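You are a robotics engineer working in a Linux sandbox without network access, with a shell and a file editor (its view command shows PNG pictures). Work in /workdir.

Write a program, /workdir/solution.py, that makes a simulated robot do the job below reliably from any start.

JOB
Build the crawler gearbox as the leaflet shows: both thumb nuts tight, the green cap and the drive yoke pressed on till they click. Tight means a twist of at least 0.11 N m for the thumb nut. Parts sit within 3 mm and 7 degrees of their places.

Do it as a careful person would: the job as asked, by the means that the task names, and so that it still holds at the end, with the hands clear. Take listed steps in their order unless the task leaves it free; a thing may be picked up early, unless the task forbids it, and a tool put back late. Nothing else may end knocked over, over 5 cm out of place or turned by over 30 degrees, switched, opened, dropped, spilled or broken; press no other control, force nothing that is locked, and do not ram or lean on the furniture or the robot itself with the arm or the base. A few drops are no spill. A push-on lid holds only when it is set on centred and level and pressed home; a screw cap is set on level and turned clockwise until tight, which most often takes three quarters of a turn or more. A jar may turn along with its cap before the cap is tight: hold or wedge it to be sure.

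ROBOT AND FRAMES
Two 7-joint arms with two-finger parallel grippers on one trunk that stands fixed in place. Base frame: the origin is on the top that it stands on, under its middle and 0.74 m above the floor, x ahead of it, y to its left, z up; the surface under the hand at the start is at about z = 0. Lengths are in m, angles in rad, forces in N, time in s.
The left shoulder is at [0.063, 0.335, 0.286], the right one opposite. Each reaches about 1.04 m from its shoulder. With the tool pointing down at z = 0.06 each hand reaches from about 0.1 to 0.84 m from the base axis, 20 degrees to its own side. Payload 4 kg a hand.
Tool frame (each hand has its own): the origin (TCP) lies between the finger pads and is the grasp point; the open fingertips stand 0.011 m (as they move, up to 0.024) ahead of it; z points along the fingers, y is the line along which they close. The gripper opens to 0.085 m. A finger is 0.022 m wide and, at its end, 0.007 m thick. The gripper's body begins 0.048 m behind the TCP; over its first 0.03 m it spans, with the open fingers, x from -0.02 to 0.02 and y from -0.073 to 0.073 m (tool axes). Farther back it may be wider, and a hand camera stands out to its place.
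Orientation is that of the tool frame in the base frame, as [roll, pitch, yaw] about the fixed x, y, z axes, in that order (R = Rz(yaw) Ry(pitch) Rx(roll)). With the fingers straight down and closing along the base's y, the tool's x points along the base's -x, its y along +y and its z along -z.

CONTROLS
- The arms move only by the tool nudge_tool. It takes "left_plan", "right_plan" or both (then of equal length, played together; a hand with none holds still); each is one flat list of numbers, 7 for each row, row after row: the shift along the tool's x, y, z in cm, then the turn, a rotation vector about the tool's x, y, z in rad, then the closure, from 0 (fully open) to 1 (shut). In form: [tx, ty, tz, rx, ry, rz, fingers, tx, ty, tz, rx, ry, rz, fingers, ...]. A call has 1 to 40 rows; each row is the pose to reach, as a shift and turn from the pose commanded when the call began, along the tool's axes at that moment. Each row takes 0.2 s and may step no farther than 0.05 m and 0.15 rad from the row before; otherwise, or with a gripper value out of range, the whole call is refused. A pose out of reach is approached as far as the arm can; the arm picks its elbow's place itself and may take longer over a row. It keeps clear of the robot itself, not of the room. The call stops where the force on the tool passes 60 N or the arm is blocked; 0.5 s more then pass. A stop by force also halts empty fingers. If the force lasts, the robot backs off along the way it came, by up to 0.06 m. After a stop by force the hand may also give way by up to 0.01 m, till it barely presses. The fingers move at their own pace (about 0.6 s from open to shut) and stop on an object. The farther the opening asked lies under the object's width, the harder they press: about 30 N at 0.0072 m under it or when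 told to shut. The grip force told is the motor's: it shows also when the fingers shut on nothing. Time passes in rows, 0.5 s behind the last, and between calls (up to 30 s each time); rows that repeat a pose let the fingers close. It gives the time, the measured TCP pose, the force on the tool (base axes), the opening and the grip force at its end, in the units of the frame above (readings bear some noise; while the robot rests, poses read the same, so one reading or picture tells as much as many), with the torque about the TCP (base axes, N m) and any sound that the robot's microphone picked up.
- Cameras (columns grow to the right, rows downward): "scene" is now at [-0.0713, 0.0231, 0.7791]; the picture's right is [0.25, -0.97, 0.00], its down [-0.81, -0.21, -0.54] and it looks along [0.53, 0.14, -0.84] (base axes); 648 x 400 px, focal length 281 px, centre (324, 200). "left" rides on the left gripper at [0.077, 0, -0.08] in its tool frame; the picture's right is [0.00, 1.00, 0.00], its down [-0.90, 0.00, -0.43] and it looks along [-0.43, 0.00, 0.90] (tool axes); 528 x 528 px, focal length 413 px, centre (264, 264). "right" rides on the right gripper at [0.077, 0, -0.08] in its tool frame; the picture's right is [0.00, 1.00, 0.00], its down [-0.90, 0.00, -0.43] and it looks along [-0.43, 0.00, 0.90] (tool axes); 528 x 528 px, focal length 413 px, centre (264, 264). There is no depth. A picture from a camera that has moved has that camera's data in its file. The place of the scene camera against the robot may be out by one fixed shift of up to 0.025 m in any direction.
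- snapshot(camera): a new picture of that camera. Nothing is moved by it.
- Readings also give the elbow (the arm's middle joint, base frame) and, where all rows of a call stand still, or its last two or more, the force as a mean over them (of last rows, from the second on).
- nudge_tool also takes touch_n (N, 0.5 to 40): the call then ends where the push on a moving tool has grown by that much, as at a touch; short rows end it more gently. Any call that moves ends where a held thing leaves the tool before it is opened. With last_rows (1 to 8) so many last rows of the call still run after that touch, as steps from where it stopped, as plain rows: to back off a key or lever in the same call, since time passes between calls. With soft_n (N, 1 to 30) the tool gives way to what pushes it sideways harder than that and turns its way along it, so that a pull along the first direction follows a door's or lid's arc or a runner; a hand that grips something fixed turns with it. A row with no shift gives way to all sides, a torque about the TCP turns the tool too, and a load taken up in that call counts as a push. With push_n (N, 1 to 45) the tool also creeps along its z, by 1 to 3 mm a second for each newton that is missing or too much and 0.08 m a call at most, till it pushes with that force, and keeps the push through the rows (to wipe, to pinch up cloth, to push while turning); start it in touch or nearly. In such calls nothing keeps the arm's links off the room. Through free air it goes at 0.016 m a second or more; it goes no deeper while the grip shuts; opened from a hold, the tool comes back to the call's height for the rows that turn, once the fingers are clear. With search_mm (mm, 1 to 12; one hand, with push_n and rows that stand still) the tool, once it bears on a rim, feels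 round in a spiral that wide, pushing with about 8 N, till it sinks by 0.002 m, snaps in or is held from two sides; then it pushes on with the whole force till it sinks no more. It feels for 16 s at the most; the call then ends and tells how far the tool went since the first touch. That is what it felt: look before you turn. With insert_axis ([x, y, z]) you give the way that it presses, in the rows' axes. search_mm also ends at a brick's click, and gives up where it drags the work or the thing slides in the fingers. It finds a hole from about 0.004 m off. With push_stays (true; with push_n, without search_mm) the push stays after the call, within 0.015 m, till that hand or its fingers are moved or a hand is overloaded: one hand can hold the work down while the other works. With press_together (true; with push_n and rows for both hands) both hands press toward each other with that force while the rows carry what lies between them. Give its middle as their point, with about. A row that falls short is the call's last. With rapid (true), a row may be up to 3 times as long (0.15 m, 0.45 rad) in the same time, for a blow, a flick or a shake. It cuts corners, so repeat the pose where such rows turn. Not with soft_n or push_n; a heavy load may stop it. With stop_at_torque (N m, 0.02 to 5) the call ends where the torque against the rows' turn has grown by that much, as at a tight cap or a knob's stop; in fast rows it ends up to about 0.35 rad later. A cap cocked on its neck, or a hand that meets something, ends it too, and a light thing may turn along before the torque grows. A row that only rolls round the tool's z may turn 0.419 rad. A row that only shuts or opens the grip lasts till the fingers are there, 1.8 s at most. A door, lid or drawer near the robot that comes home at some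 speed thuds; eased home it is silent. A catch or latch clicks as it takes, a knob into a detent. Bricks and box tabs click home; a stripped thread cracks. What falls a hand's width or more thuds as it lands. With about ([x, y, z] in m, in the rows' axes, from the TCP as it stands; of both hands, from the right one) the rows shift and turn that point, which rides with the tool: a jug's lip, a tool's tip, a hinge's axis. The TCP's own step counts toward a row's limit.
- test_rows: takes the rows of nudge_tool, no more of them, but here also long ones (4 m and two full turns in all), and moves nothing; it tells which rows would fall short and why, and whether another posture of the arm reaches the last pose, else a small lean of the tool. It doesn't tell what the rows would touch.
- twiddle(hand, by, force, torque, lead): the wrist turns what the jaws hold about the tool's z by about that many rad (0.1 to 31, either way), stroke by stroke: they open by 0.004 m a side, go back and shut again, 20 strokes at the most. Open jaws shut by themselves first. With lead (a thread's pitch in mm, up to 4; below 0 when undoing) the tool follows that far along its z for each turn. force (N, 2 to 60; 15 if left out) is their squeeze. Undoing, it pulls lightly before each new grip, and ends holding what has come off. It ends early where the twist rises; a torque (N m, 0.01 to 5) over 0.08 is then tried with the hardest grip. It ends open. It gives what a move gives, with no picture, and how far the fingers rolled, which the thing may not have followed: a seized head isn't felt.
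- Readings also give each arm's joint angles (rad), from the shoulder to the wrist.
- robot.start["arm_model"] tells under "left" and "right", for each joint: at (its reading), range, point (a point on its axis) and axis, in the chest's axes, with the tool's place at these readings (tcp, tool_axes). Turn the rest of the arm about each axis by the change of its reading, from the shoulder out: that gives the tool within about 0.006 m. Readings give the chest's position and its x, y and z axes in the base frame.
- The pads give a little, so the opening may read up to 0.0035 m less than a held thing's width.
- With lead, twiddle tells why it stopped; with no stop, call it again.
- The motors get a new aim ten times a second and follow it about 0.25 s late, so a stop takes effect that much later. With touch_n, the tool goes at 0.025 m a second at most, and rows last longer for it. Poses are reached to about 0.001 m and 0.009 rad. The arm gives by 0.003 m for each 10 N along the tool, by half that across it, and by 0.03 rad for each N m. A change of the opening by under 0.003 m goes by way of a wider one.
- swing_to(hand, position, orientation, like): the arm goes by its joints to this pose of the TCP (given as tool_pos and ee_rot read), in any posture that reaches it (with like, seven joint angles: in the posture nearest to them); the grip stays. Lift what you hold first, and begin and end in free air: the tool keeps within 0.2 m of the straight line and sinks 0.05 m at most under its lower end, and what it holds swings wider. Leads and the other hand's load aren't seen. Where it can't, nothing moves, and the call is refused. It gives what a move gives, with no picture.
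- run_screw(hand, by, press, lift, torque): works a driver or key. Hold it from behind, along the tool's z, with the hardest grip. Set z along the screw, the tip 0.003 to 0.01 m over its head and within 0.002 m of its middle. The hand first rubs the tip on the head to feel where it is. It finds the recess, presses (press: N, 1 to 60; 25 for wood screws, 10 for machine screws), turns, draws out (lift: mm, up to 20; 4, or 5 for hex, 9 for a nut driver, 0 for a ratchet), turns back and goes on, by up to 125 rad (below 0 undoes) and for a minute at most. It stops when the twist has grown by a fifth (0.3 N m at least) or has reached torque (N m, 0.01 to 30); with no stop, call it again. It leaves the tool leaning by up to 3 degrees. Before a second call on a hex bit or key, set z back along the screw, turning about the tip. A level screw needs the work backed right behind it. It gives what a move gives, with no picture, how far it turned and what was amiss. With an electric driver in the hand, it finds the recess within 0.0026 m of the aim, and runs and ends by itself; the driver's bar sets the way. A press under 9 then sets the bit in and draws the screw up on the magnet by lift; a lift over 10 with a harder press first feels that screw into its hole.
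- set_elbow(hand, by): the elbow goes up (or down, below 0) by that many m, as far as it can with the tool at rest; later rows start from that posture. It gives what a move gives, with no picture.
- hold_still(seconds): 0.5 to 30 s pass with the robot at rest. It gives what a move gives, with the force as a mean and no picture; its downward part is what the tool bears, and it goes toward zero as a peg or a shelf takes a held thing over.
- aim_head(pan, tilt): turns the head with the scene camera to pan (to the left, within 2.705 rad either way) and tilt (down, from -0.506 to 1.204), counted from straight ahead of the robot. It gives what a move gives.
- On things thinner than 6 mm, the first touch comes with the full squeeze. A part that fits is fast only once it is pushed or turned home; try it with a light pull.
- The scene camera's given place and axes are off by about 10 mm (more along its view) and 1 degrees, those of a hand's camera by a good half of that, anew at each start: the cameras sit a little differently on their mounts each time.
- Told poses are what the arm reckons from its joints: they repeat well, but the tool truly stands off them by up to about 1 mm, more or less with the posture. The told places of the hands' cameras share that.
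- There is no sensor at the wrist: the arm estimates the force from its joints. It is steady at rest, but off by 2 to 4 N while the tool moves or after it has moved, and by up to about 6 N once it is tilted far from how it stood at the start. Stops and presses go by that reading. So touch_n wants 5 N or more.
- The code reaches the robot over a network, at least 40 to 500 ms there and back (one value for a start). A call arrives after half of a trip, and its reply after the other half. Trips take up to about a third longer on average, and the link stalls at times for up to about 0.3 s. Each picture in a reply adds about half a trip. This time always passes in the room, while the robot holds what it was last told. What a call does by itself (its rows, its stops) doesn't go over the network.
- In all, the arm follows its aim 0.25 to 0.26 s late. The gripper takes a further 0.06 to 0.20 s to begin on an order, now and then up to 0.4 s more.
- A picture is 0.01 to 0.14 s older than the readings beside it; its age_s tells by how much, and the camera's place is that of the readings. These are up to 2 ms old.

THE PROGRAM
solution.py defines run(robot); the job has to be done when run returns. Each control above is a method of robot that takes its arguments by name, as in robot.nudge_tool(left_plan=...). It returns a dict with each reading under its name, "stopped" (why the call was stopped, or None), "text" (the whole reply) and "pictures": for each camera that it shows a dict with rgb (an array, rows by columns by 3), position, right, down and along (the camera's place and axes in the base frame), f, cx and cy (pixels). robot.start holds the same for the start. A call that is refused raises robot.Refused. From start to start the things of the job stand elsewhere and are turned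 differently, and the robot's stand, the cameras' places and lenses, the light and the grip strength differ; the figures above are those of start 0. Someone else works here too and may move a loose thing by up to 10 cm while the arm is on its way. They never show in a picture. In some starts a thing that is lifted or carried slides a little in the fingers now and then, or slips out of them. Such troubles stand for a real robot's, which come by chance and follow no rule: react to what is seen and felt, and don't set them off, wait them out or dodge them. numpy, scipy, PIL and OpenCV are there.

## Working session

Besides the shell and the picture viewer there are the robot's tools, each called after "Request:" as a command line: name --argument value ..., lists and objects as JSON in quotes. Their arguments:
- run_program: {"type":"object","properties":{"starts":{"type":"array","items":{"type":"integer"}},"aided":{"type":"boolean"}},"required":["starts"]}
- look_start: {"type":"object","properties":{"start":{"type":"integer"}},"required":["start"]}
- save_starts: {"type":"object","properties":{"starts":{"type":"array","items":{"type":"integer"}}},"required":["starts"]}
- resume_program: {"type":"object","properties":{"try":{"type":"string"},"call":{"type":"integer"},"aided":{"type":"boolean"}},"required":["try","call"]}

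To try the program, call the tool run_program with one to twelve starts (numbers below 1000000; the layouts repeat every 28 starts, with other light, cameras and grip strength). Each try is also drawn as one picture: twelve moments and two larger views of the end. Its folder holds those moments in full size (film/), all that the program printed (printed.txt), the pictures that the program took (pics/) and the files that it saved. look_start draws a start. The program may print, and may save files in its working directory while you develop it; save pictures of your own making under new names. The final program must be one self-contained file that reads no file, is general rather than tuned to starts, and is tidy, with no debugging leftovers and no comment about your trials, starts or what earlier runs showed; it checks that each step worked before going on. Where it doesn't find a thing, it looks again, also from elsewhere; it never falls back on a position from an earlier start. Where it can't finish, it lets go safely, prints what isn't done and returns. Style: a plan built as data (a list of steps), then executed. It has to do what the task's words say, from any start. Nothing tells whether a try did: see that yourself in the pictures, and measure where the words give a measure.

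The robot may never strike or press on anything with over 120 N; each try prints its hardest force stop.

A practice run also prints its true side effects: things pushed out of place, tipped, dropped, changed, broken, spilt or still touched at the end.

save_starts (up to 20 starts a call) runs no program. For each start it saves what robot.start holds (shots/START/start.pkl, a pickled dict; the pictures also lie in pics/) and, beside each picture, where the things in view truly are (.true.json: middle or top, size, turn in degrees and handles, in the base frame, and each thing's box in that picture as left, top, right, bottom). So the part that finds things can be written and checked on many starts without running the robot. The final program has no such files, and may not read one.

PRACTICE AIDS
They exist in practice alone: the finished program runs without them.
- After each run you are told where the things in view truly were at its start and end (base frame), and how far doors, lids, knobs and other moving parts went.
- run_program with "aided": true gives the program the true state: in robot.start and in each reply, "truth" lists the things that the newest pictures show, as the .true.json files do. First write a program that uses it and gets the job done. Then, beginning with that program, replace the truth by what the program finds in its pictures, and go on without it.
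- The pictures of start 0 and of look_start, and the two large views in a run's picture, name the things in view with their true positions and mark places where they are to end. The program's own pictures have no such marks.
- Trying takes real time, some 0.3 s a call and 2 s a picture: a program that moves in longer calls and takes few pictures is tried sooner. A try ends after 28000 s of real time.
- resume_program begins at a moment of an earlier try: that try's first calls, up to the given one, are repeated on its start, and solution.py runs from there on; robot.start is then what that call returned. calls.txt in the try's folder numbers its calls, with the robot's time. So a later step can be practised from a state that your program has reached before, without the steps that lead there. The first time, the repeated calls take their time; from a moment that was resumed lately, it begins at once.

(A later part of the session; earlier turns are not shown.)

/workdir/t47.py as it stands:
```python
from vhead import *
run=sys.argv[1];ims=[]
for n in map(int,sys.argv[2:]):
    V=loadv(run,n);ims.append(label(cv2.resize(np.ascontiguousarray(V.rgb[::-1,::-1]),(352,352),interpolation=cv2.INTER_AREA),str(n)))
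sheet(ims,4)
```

```bash
cd /workdir; W=1500 python3 sm.py 033_start{14,15,16,17,18,19,20,21,22,23,24,25} | sed 's/A [LR] h[-0-9.]* l[0-9.]* t0.00 s12 #[0-9]*; put \[[-0-9 ]*\] h[-0-9.]* l[0-9.]*; /mv; /g; s/chk v[0-9]* [-0-9./]*; //g' | grep -v "^  [0-9]*: mv; $"
```

```text
== 033_start14 
  -1: put [360 42 31] h-1.57 l0.00; 
  1: DROP bearing [277 15 27]; !right hand did not get there: test; 
  6: LOST [138 -96 88]; !left hand did not get there: stopped in ; <thud, >; seek; ex v76[277 44 12]-; seek; ex v97[277 7 12]-; !no small gear is in sight; seek; ex v120[277 7 12]-; !no small gear is in sight; seek; ex v143[277 7 12]-; !no small gear is in sight; seek; ex v166[277 7 12]-; !no small gear is in sight; seek; ex v189[277 7 12]-; ex v197[696 -364 12]-; !no small gear is in sight; seek; ex v212[277 7 12]-; ex v222[2 -8 12]-; ex v224[567 -115 12]-; !no small gear is in sight; seek; ex v239[277 7 12]-; !no small gear is in sight; seek; ex v262[277 7 12]-; !no small gear is in sight; seek; ex v285[277 7 12]-;  if r.get('clock',0)>4400: raise RuntimeError('dev time limit'); RuntimeError: dev time limit;
== 033_start15 
  4: !short shaft is not seen clearly; seek; ex v59 [426 22 22] t0.00 y0.28 a0; slide v63 -5.75; slide v64 -1.50; S; 
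  6: mv; S; 
  19: mv; END call 1290;
== 033_start16 
  -1: put [389 -20 32] h-1.55 l0.00; 
  8: mv; loc v81 0.40/0.61; 
  11: put [390 -99 32] h1.60 l0.00; DROP bridge [389 -61 88]; !right hand did not get there: test; !bridge is not seen clearly; seek; ex v113 [387 -62 12] t0.00 y1.71 a1; put [389 -59 35] h-1.55 l0.00; 
  19: mv; END call 1530;
== 033_start17 
  0: LOST [149 8 89]; <thud |>; !right hand did not get there: stopped in; seek; ex v36[271 43 12]-; ex v43 [156 11 3] t0.00 y0.00 a0; 
  8: mv; loc v95 0.44/0.68; 
  13: A R h0.00 l0.25 t0.00 s12 #898; LOST [136 235 19]; !right hand did not get there: stopped in; seek; ex v132[153 235 12]-; ex v143[295 83 12]-; ex v146[295 62 12]-; ex v149[299 63 50]-; ex v152[300 -4 24]-; ex v155[300 -50 24]-; <thud>; DROP bearing [295 35 92]; !left hand did not get there: test; seek; ex v165 [355 58 5] t0.21 y0.00 a1; A R h1.57 l0.25 t0.03 s12 #1255; !did not close on bearing; seek; ex v172 [361 57 3] t0.00 y0.70 a0; 
  14: seek; ex v191[277 7 12]-; ex v202[301 -7 28]-; ex v205[300 51 38]-; ex v208[295 60 12]-; ex v211[295 84 12]-; ex v214[391 81 12]-; ex v217[302 -2 12]-; ex v220[300 -60 40]-; !no bearing is in sight; seek; ex v235[277 7 12]-; ex v246[299 -3 28]-; ex v249[298 56 40]-; ex v252[295 85 12]-; ex v255[390 82 12]-; ex v256[-49 -76 12]-; ex v259[298 28 40]-; ex v262[299 -62 40]-; ex v265[241 -70 12]-; ex v268[309 -90 12]-; !no bearing is in sight; seek; ex v283[277 7 12]-; ex v294[300 -5 28]-; ex v297[299 46 28]-; ex v300[298 70 44]-; ex v303[295 83 12]-; ex v306[390 83 12]-; ex v309[302 -3 10]-; ex v312[298 46 40]-; ex v315[300 -49 22]-; ex v318[300 -57 32]-; !no bearing i
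== 033_start18 
  -1: put [360 42 28] h-1.57 l0.00; 
  0: S; 
  6: LOST [122 -14 19]; !right hand did not get there: stopped in; seek; ex v76 [138 -55 7] t0.00 y0.00 a0; LOST [139 -55 20]; !left hand did not get there: stopped in ; seek; ex v86 [82 -84 7] t0.00 y0.00 a0; 
  11: put [360 42 28] h-1.57 l0.00; DROP bridge [361 1 31]; !left hand did not get there: test; !bridge is not seen clearly; seek; ex v132 [366 0 13] t0.00 y1.52 a1; put [360 2 32] h1.57 l0.00; 
  12: A R h0.52 l0.25 t0.00 s12 #1191; !did not close on bearing; seek; ex v149 [211 160 3] t0.00 y0.00 a0; 
  14: mv; DROP bearing [268 -2 92]; !right hand did not get there: test; seek; ex v173 [116 16 3] t0.00 y0.00 a0; mv; 
  18: !drive yoke is not seen clearly; seek; ex v208 [149 -35 8] t1.57 y-1.80 a1; A L h-2.06 l0.45 t-1.27 s12 #1696; put [201 -164 25] h-3.11 l-0.82; 
  19: mv; END call 1818;
== 033_start19 
  -1: LOST [307 -34 31]; put [307 4 31] h-1.56 l0.00; 
  9: !spacer is not seen clearly; seek; ex v94[290 -195 12]-; ex v101 [331 -265 12] t0.00 y0.00 a0; slide v105 -1.25; 
  11: !bridge is not seen clearly; seek; ex v122 [308 -34 14] t0.00 y1.59 a1; put [307 -35 34] h1.59 l0.00; loc v126 0.31/0.39; put [308 -74 30] h1.58 l0.00; DROP bridge [249 -39 95]; !left hand did not get there: test; seek; ex v138 [263 -46 32] t0.32 y-0.29 a1; A R h2.86 l0.00 t0.32 s12 #1223; put [307 -36 33] h1.59 l0.32; 
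  13: LOST [207 203 88]; <thud |>; !right hand did not get there: stopped in; seek; ex v162 [221 98 3] t0.00 y0.00 a0; 
  19: mv; END call 1759;
== 033_start20 
  11: DROP bridge [338 -76 95]; !left hand did not get there: test; seek; ex v102 [353 -95 12] t0.00 y1.49 a1; put [354 -98 35] h-1.65 l0.00; 
  19: mv; END call 1255;
== 033_start21 
  7: slide v74 -0.75; 
  12: LOST [345 132 88]; !right hand did not get there: stopped in; seek; ex v110 [400 -40 3] t0.00 y0.00 a0; S; 
  14: mv; S; 
  17: mv; slide v150 -4.25; 
  19: mv; END call 1323;
== 033_start22 
  -1: put [366 30 31] h-1.54 l0.00; 
  5: slide v63 5.00; 
  6: !small gear is not seen clearly; seek; ex v74 [298 -129 7] t0.00 y0.00 a0; 
  11: put [369 -49 31] h1.61 l0.00; 
  13: DROP bearing [276 15 61]; !left hand did not get there: test; 
  15: mv; slide v137 -2.00; 
  18: slide v157 -1.75; 
  19: LOST [195 56 -0]; !left hand did not get there: stopped in ; seek; ex v167 [177 51 8] t1.57 y2.67 a1; A R h2.67 l0.65 t-1.27 s12 #1371; put [171 119 27] h0.06 l-0.62; END call 1440;
== 033_start23 
  -1: put [360 -57 32] h-1.57 l0.00; 
  7: !idler gear is not seen clearly; seek; ex v80 [258 -309 7] t0.00 y0.00 a0; 
  11: put [359 -137 32] h1.57 l0.00; 
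  12: DROP bearing [263 1 92]; !right hand did not get there: test; seek; ex v124 [257 37 3] t0.00 y0.00 a0; 
  19: END call 1487;
== 033_start24 
  -1: LOST [399 -120 378]; LOST [400 0 339]; put [363 25 31] h-1.52 l0.00; 
  7: LOST [364 -293 65]; <thud>; !right hand did not get there: stopped in; seek; ex v85[364 -293 12]-; ex v92 [367 -235 7] t0.00 y0.00 a0; 
  8: mv; loc v102 0.35/0.72; 
  11: put [363 26 31] h-1.52 l0.00; 
  14: mv; DROP bearing [276 -130 87]; !right hand did not get there: test; 
  19: mv; END call 1602;
== 033_start25 
  -1: put [308 47 30] h-1.57 l0.00; 
  2: A R h1.57 l0.00 t0.00 s12 aside-5 #388; put [155 160 24] h1.57 l0.00; 
  11: !bridge is not seen clearly; seek; ex v108 [308 7 14] t0.00 y1.57 a1; put [308 7 34] h-1.56 l0.00; loc v112 0.35/0.45; put [308 47 31] h-1.56 l0.00; DROP bridge [239 8 95]; !right hand did not get there: test; seek; ex v124 [262 5 34] t0.35 y0.34 a1; A L h-2.80 l0.00 t0.35 s12 #1085; put [308 7 33] h-1.56 l0.35; put [307 47 31] h-1.57 l0.00; 
  19: END call 1781;
```

```bash
cd /workdir; ls runs/033_start17/film; grep -h "LOST" runs/033_start{14,17,18,19,21,22,24}/log.txt | sed 's/  */ /g'; grep -A2 "LOST" runs/033_start14/log.txt | cut -c1-200
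```

```text
00_0s.png
01_102s.png
02_204s.png
03_487s.png
04_743s.png
05_1125s.png
06_1537s.png
07_2213s.png
08_2587s.png
09_3179s.png
10_3713s.png
11_4402s.png
 LOST #587 nudge_tool from [138.6 -96.3 88.4] to [277.5 45.3 114.6] 0.0
 LOST #226 nudge_tool from [149. 8.9 89.1] to [271.5 43.3 119.8] 0.0
 LOST #914 nudge_tool from [136.1 235.2 19.8] to [152.5 235.3 114.3] 0.0
 LOST #560 nudge_tool from [122.7 -14.1 19.7] to [122.7 -14.1 115.7] 0.0
 LOST #634 nudge_tool from [139.1 -55.6 20. ] to [139.2 -55.2 115.6] 0.0
 LOST #225 nudge_tool from [307.3 -34.9 31.4] to [307. -35.3 260.1] 0.028
 LOST #1365 nudge_tool from [207. 203.4 88.1] to [225.9 -22.3 119.7] 0.0
 LOST #810 nudge_tool from [345.1 132.5 88.2] to [276.4 -55.7 115.6] 0.0
 LOST #1333 nudge_tool from [195.5 56.3 -0. ] to [195.5 55.7 48.6] 0.0
 LOST #258 nudge_tool from [ 399.6 -120.3 378.6] to [ 400.2 -107.6 389.3] 0.0312
 LOST #271 nudge_tool from [400.1 0.9 339.4] to [399.7 -23.5 339.4] 0.0281
 LOST #693 nudge_tool from [ 364.4 -293.9 65.6] to [ 364.5 -293.9 113.4] 0.0187
  LOST #587 nudge_tool from [138.6 -96.3  88.4] to [277.5  45.3 114.6] 0.0
  #587 nudge_tool {} t931 [277.5  45.3 114.6] F [1.5, -0.2, -0.7] M [-0.03, 0.16, -0.06] w0.0 stopped in row 10: the held thing left the tool
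!! small gear: the left hand did not get there: stopped in row 10 (left hand): the held thing left the tool; the commanded pose is now the measured one
```

View /workdir/runs/033_start17/film.png

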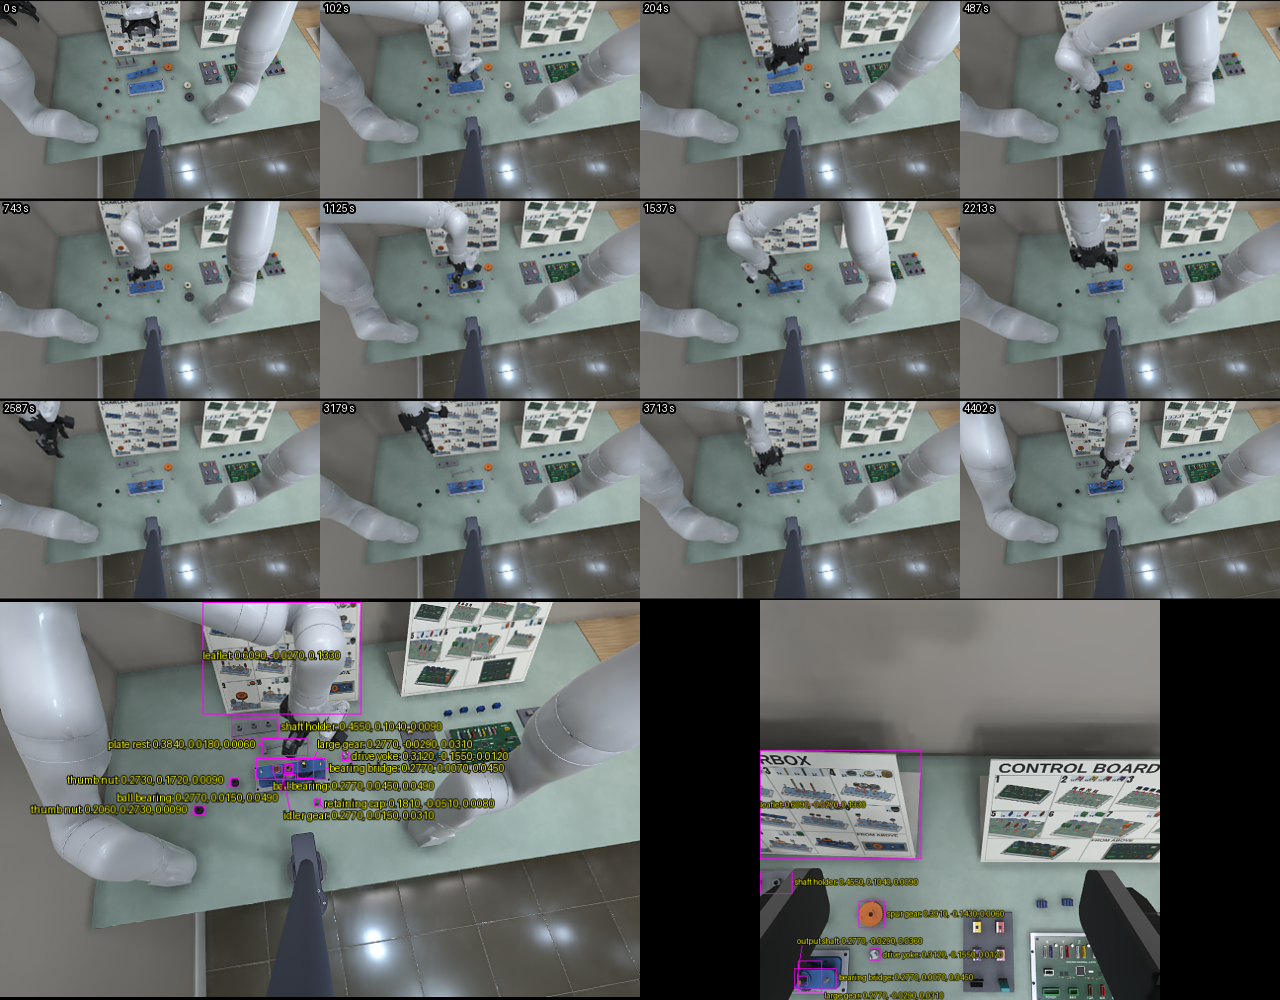

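```bash
cd /workdir; python3 t47.py 033_start17 128 130 131 132 133 134 135 136
```

```text
(no output)
```

View /tmp/m.png

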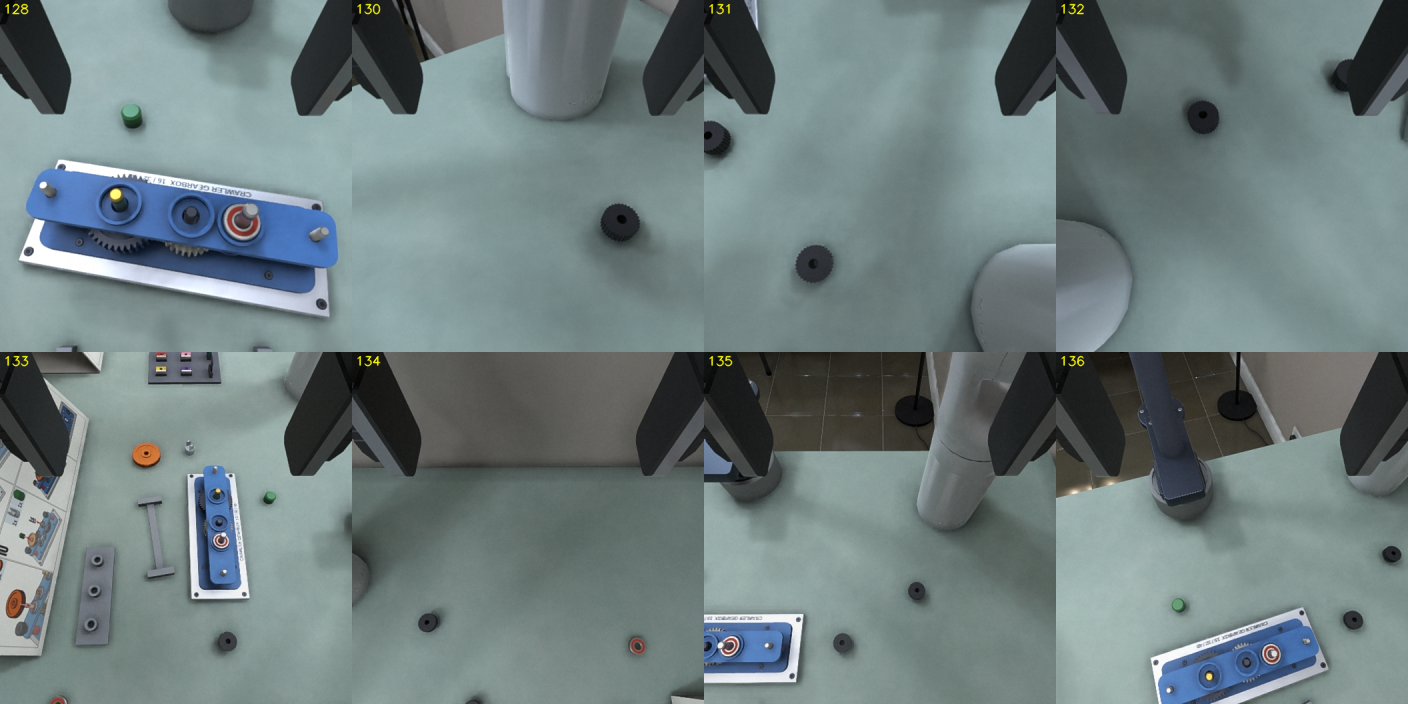

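```bash
cd /workdir && ls && wc -l src/* && cat build.sh && cat src/00_head.py src/10_parts.py
```

```text
ba.py
ba2.py
ba3.py
base0.py
base1.py
build.sh
col.py
crop.py
dev_tail.py
dims.py
dims2.py
exv.py
find1.py
lg.sh
lib0.py
lint.py
mock.py
montage.py
old
ortho.py
pics
pk.py
pk_state.py
pool.py
runs
shots
sm.py
solution.py
src
start0
sub.py
t10.py
t11.py
t12.py
t13.py
t14.py
t15.py
t16.py
t17.py
t18.py
t19.py
t2.py
t20.py
t21.py
t22.py
t23.py
t24.py
t25.py
t26.py
t27.py
t28.py
t29.py
t3.py
t30.py
t31.py
t32.py
t33.py
t34.py
t35.py
t36.py
t37.py
t38.py
t39.py
t4.py
t40.py
t41.py
t42.py
t43.py
t44.py
t45.py
t46.py
t47.py
t48.py
t49.py
t5.py
t50.py
t51.py
t52.py
t53.py
t54.py
t6.py
t7.py
t8.py
t9.py
t_feat.py
t_find.py
t_map.py
vhead.py
  123 src/00_head.py
  210 src/10_parts.py
  182 src/20_vision.py
  195 src/25_find.py
  182 src/27_strays.py
  112 src/30_table.py
  300 src/40_hand.py
  164 src/45_bench.py
  534 src/50_job.py
    8 src/90_run.py
 2010 total
#!/bin/bash
# build.sh [dev LAST [DROP-expr(i,step) [SEED [RESUME [extra code]]]]]
cd /workdir; cat src/*.py > solution.py
if [ "$1" = dev ]; then echo "LAST=${2:-20};DROP=lambda i,step:${3:-0};SEED=${4:-0};RESUME='$5';$6" >> solution.py; cat pk_state.py dev_tail.py >> solution.py; fi
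python3 -c "import ast;ast.parse(open('solution.py').read())"; python3 -m pyflakes solution.py 2>/dev/null | head
"""Builds the crawler gearbox as its leaflet shows.

Both hands survey the table and calibrate their cameras on the gearbox's base. Each step of
PLAN then fetches one part, watches it in the fingers on its way, feels it onto its seat,
fastens it if it is a nut or a snap-on part, and checks the result in a picture.
"""

import itertools
import re
from dataclasses import astuple, dataclass, field, replace
from functools import cached_property, partial
from operator import attrgetter

import cv2
import numpy as np
from scipy import ndimage
from scipy.optimize import least_squares
from scipy.spatial import cKDTree
from scipy.spatial.transform import Rotation

MM = 0.001
AHEAD, LEFT, UP = np.eye(3)
ZERO = np.zeros(3)
QUARTER = np.pi / 2


class Trouble(Exception):
    """Something did not go as it should; the step may be tried again."""


def within(value, limits):
    return (value >= limits[0]) & (value <= limits[1])


def first_of(items):
    return next(filter(None, items), None)


def wrap(angle):
    return (angle + np.pi) % (2 * np.pi) - np.pi


def nearest(angle, period, wanted):
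    """The angle, give or take whole periods, that lies nearest to the one wanted."""
    return angle + period * np.round((wanted - angle) / period)


def heading(angle):
    return np.stack([np.cos(angle), np.sin(angle), np.zeros_like(angle)], axis=-1)


CIRCLE = heading(np.arange(24) * np.pi / 12)


def spread(low, high, step=4 * MM):
    return np.linspace(low, high, int(np.ceil((high - low) / step)) + 1)


def table_grid(step):
    x, y = np.meshgrid(np.arange(-0.1, 0.75, step), np.arange(-0.6, 0.6, step), indexing="ij")
    return np.stack([x, y, np.zeros_like(x)], axis=-1)


def bearing_of(vector):
    return np.arctan2(vector[1], vector[0])


def turned(yaw, tilt=0.0):
    """Axes whose z is tilted from the upright toward the bearing yaw."""
    cy, sy, ct, st = np.cos(yaw), np.sin(yaw), np.cos(tilt), np.sin(tilt)
    return np.array([[cy * ct, -sy, cy * st], [sy * ct, cy, sy * st], [-st, 0.0, ct]])


def apart(one, other):
    """The level distance between two points."""
    return np.hypot(one[0] - other[0], one[1] - other[1])


@dataclass(frozen=True)
class Frame:
    """Where a thing is: the middle of its foot, and its axes."""
    origin: np.ndarray
    axes: np.ndarray

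    @property
    def yaw(self):
        return bearing_of(self.axes[:, 1]) - np.pi / 2

    def at(self, local):
        return self.origin + np.asarray(local) @ self.axes.T

    def local(self, points):
        return (points - self.origin) @ self.axes

    def carrying(self, inner):
        """The frame that is given in this one's axes."""
        return Frame(self.at(inner.origin), self.axes @ inner.axes)

    def relative(self, other):
        """Another frame, given in this one's axes."""
        return Frame(self.local(other.origin), self.axes.T @ other.axes)

    def moved(self, shift):
        return Frame(self.origin + shift, self.axes)

    def flipped(self, height):
        """The frame of a thing of this height that lies in the same place, the other way up."""
        return Frame(self.at(height * UP), self.axes * (-1, 1, -1))


def cylinder(place, radius, height):
    """Points on the wall and the top of an upright cylinder."""
    circle = heading(spread(0, 2 * np.pi, 4 * MM / radius))
    wall = [place + radius * circle + z * UP for z in spread(0, height)]
    return np.concatenate(wall + [place + r * circle + height * UP for r in spread(0, radius)])


def block(place, length, width, height):
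    """Points that fill a block standing on a place."""
    sides = spread(-length / 2, length / 2), spread(-width / 2, width / 2), spread(0, height, 6 * MM)
    return place + np.stack(np.meshgrid(*sides), axis=-1).reshape(-1, 3)


# ---------------------------------------------------------------------------
# The parts and the plan
# ---------------------------------------------------------------------------

RED, NOT_RED, WARM = (1, -1, 0), (-1, 1, 0), (1, 0, -1)
DARK, LIGHT = (-0.33, -0.33, -0.33), (0.33, 0.33, 0.33)
ANY = (-9, 9)


@dataclass(frozen=True)
class Edge:
    """An edge that shows in pictures, in mm. The tone is a mix of colours that is higher inside
    the edge than outside (None: any change). Of a circle "all" shows, or its "near" or "far"
    arc; a "wall" is a cylinder's two outlines from z up to top; a "line" runs along y."""
    radius: float
    z: float
    tone: tuple = None
    arc: str = "all"
    teeth: int = 0
    top: float = 0.0
    x: float = 0.0
    y: float = 0.0


@dataclass(frozen=True)
class Patch:
    """How a part looks from afar: ranges of its tones, its width in mm and its middle's redness."""
    red: tuple
    blue: tuple
    light: tuple
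    width: tuple = ANY
    middle: tuple = ANY

    def matches(self, view):
        """The pixels of a view that have its colour."""
        return np.all(list(map(within, view.tones, (self.red, self.blue, self.light))), axis=0)


@dataclass(frozen=True, eq=False)
class Kind:
    """A kind of part. Its body is made of discs (radius, from z, to z; in mm); the fingers take
    the first, with their tips at the height tip above its foot. Marks are edges that show only
    at times; signs are edges that tell its ends apart where its shape does not. A clear view
    shows at least the given share of its edges. One that mirrors takes on the table's colour.
    On the table it can come to rest at the given tilts."""
    name: str
    width: float
    tip: float
    body: tuple
    edges: tuple
    patch: Patch
    rest: float = 0.0
    length: float = 0.0
    marks: tuple = ()
    signs: tuple = ()
    reversible: bool = False
    mirrors: bool = False
    share: float = 0.62
    tilts: tuple = (0.0, QUARTER, np.pi)

    @cached_property
    def height(self):
        return max(top for _, _, top in self.body) * MM

    @cached_property
    def flat(self):
        return self.width > 1.3 * self.height

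    @cached_property
    def hulls(self):
        """The corner points of each convex piece of its body."""
        box = np.array(list(itertools.product((-0.5, 0.5), (-0.5, 0.5), (0,)))) * (self.length, self.width, 0)
        return [np.concatenate([(box if self.length else radius * MM * CIRCLE) + z * MM * UP for z in ends])
                for radius, *ends in self.body]

    @cached_property
    def corners(self):
        return np.concatenate(self.hulls)

    @cached_property
    def reach(self):
        """How far it extends from its middle."""
        return np.linalg.norm(self.corners - self.height / 2 * UP, axis=1).max()

    @cached_property
    def skin(self):
        if self.length:
            return block(ZERO, self.length, self.width, self.height)
        return np.concatenate([cylinder(low * MM * UP, radius * MM, (top - low) * MM) for radius, low, top in self.body])


@dataclass(eq=False)
class Part:
    """A part on the table. One that is astray does not stand upright where parts are kept."""
    kind: Kind
    frame: Frame
    clarity: float = 0.0
    astray: bool = False
    examined: bool = False

    @property
    def outline(self):
        return self.frame.at(self.kind.skin)

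    @property
    def middle(self):
        return self.frame.at(self.kind.height / 2 * UP)


@dataclass(frozen=True)
class Step:
    """One part's way into the gearbox: its place along the base, the height of its foot when it
    is home, the height of the pin or pocket that it goes onto, and what makes it fast."""
    name: str
    kind: Kind
    x: float
    seat: float
    mouth: float
    fastening: str = None


def shaft(name, length, tone, patch, grooved):
    edges = (Edge(3, length), Edge(4, length - 1, tone, "far"), Edge(3.8, 17, tone, "wall", top=length - 2))
    groove = tuple(Edge(3.8, length - depth, None, "near") for depth in (4.4, 5.6) if grooved)
    return Kind(name, 8 * MM, (length - 18) * MM, ((4, length - 28, length), (4, 0, length - 28)), edges, patch,
                rest=6 * MM, marks=(Edge(4, 1, tone, "near"),), signs=groove, reversible=not grooved, share=0.5)


def rings(z):
    return tuple(Edge(radius, z, x=x / MM) for x in POCKETS for radius in (14.0, 11.65))


POCKETS = FIRST, MIDDLE, OUTPUT = -37.5 * MM, -7.5 * MM, 37.5 * MM
STUDS = (-82.5 * MM, 82.5 * MM)
SOCKETS = (-45 * MM, 0.0, 45 * MM)
SCREWS = tuple(Edge(3, z, DARK, x=x, y=y * side) for side in (-1, 1) for x, y, z in
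               ((-64.5, 23, 17.1), (65.5, 23, 17.1), (-102, 34, 9.1), (102, 34, 9.1)))
BASE_EDGES = SCREWS + rings(20)
STUD_HOLES = tuple(Edge(3.4, 6, DARK, x=x / MM) for x in STUDS)
SHAFT_HOLES = tuple(Edge(5.5, 6, DARK, x=x / MM) for x in POCKETS)
PRONGS = tuple(edge for x in (-7, -4.7, 4.7, 7) for edge in (
    Edge(2.5, 24.3, arc="line", x=x), Edge(0, 15, arc="wall", top=21, x=x, y=-4.5),
    Edge(0, 15, arc="wall", top=21, x=x, y=4.5)))

BEARING = Kind("bearing", 22 * MM, 3.2 * MM, ((11, 0, 7),),
               (Edge(9, 7, RED), Edge(6.2, 7, NOT_RED)),
               Patch((0.25, 9), (-0.25, 0.3), ANY, (14, 27), (-9, 0.62)), reversible=True)
LONG_SHAFT = shaft("long shaft", 66, None, Patch((0.03, 0.25), (-0.1, 0.3), (-0.9, 9)), grooved=True)
SHORT_SHAFT = shaft("short shaft", 45, DARK, Patch((-0.1, 0.2), (-0.05, 0.35), (-9, -0.3)), grooved=False)
OUTPUT_SHAFT = shaft("output shaft", 56, WARM, Patch((0.08, 0.5), (-1.2, -0.2), ANY), grooved=True)
SMALL_GEAR = Kind("small gear", 20 * MM, 3 * MM, ((10.7, 0, 15),),
                  (Edge(4.8, 14.6, DARK), Edge(7.2, 14.5, LIGHT, "near"),
                   Edge(11.1, 13.6, WARM, "far", 16), Edge(11.1, 1, WARM, "near", 16)),
                  Patch((0.1, 0.45), (-1.2, -0.35), ANY, (20, 34)), reversible=True)
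IDLER_GEAR = Kind("idler gear", 39 * MM, 3 * MM, ((20.7, 0, 15),),
                  (Edge(4.3, 14.5, DARK), Edge(8.75, 14.6, LIGHT, "near"), Edge(14.85, 13.8, DARK, "far"),
                   Edge(21.3, 13.8, LIGHT, "all", 32)),
                  Patch((0.06, 0.25), (-0.15, 0.06), (0.0, 9), (37, 52)), reversible=True)
LARGE_GEAR = Kind("large gear", 49 * MM, 3 * MM, ((25.5, 0, 15),),
                  (Edge(4.5, 14.7, DARK), Edge(8.7, 14.7, LIGHT, "near"), Edge(19.4, 14.3, None, "far"),
                   Edge(25.8, 14.3, DARK, "far", 40), Edge(25.9, 1.3, DARK, "near", 40)),
                  Patch((-0.05, 0.15), (0.07, 0.3), (-9, -0.3), (44, 62)), reversible=True, share=0.45)
SPACER = Kind("spacer", 15 * MM, 6 * MM, ((7.6, 0, 24),),
              (Edge(3.6, 24), Edge(7.8, 24, RED, "far"), Edge(7.8, 4, RED, "wall", top=22),
               Edge(7.6, 0, RED, "near")),
              Patch((0.25, 9), (-0.25, 0.3), ANY, (14, 30), (0.42, 9)), reversible=True)
BRIDGE = Kind("bridge", 34 * MM, 1 * MM, ((17, 0, 8),), rings(9.7) + STUD_HOLES,
              Patch((-9, -0.1), (0.25, 9), ANY), rest=11 * MM, length=190 * MM, share=0.45)
NUT = Kind("thumb nut", 24 * MM, 7 * MM, ((11.8, 7, 17), (6.5, 0, 7)),
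           (Edge(3.25, 17.2, DARK), Edge(11.85, 17.2, DARK, "far", 30), Edge(11.8, 7, DARK, "near", 30)),
           Patch((-0.05, 0.15), (0.05, 0.3), (-9, -0.45), (19, 31)), tilts=(0.0, 0.92, QUARTER, np.pi))
SPUR_GEAR = Kind("spur gear", 49 * MM, 2.5 * MM, ((25.2, 0, 12),),
                 (Edge(4.1, 11.3, DARK), Edge(8.5, 11.3, LIGHT, "near"), Edge(19.9, 10.5, DARK, "far"),
                  Edge(25.5, 10.5, WARM, "far", 62), Edge(25.4, 1, WARM, "near", 62)),
                 Patch((0.4, 9), (-1.2, -0.25), ANY, (45, 62)), reversible=True)
YOKE = Kind("drive yoke", 17 * MM, 3 * MM, ((8.5, 0, 13.3), (6.5, 13.3, 24.3)),
            (Edge(8.55, 13.3), Edge(8.1, 0, None, "near"), Edge(8.5, 2, None, "wall", top=12)),
            Patch((0.03, 0.18), (0.02, 0.18), (-0.45, 9), (12, 26)), marks=PRONGS, signs=(Edge(4.2, 0, DARK),), mirrors=True)
CAP = Kind("green cap", 18 * MM, 4 * MM, ((8.9, 0, 13), (7.4, 13, 15)),
           (Edge(8.85, 13, None, "far"), Edge(7.15, 15), Edge(8.7, -0.3, None, "near"),
            Edge(8.85, 2, None, "wall", top=12)),
           Patch((-0.9, -0.2), (-0.7, -0.12), ANY, (16, 28)), signs=(Edge(4.2, 0, DARK),))
RACK = Patch((0.04, 0.2), (0.045, 0.22), (-9, 0.1))
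PAPER = Patch((0.06, 9), (-0.12, 0.12), (-0.15, 9))
LOOSE_KINDS = (BEARING, SMALL_GEAR, IDLER_GEAR, LARGE_GEAR, SPACER, NUT, SPUR_GEAR, YOKE, CAP)

PLAN = [
    Step("first lower bearing", BEARING, FIRST, 16 * MM, 20 * MM),
    Step("middle lower bearing", BEARING, MIDDLE, 16 * MM, 20 * MM),
    Step("output lower bearing", BEARING, OUTPUT, 16 * MM, 20 * MM),
    Step("long shaft", LONG_SHAFT, FIRST, 8 * MM, 23 * MM),
    Step("short shaft", SHORT_SHAFT, MIDDLE, 8 * MM, 23 * MM),
    Step("output shaft", OUTPUT_SHAFT, OUTPUT, 8 * MM, 23 * MM),
    Step("small gear", SMALL_GEAR, FIRST, 23 * MM, 74 * MM),
    Step("idler gear", IDLER_GEAR, MIDDLE, 23 * MM, 53 * MM),
    Step("large gear", LARGE_GEAR, OUTPUT, 23 * MM, 64 * MM),
    Step("first spacer", SPACER, STUDS[0], 16 * MM, 62 * MM),
    Step("second spacer", SPACER, STUDS[1], 16 * MM, 62 * MM),
    Step("bridge", BRIDGE, 0.0, 40 * MM, 74 * MM),
    Step("first upper bearing", BEARING, FIRST, 46 * MM, 74 * MM),
    Step("middle upper bearing", BEARING, MIDDLE, 46 * MM, 53 * MM),
    Step("output upper bearing", BEARING, OUTPUT, 46 * MM, 64 * MM),
    Step("first thumb nut", NUT, STUDS[0], 46 * MM, 62 * MM, "screw"),
    Step("second thumb nut", NUT, STUDS[1], 46 * MM, 62 * MM, "screw"),
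    Step("spur gear", SPUR_GEAR, FIRST, 53 * MM, 74 * MM),
    Step("drive yoke", YOKE, OUTPUT, 53 * MM, 64 * MM, "snap"),
    Step("green cap", CAP, FIRST, 65 * MM, 74 * MM, "snap"),
]
```

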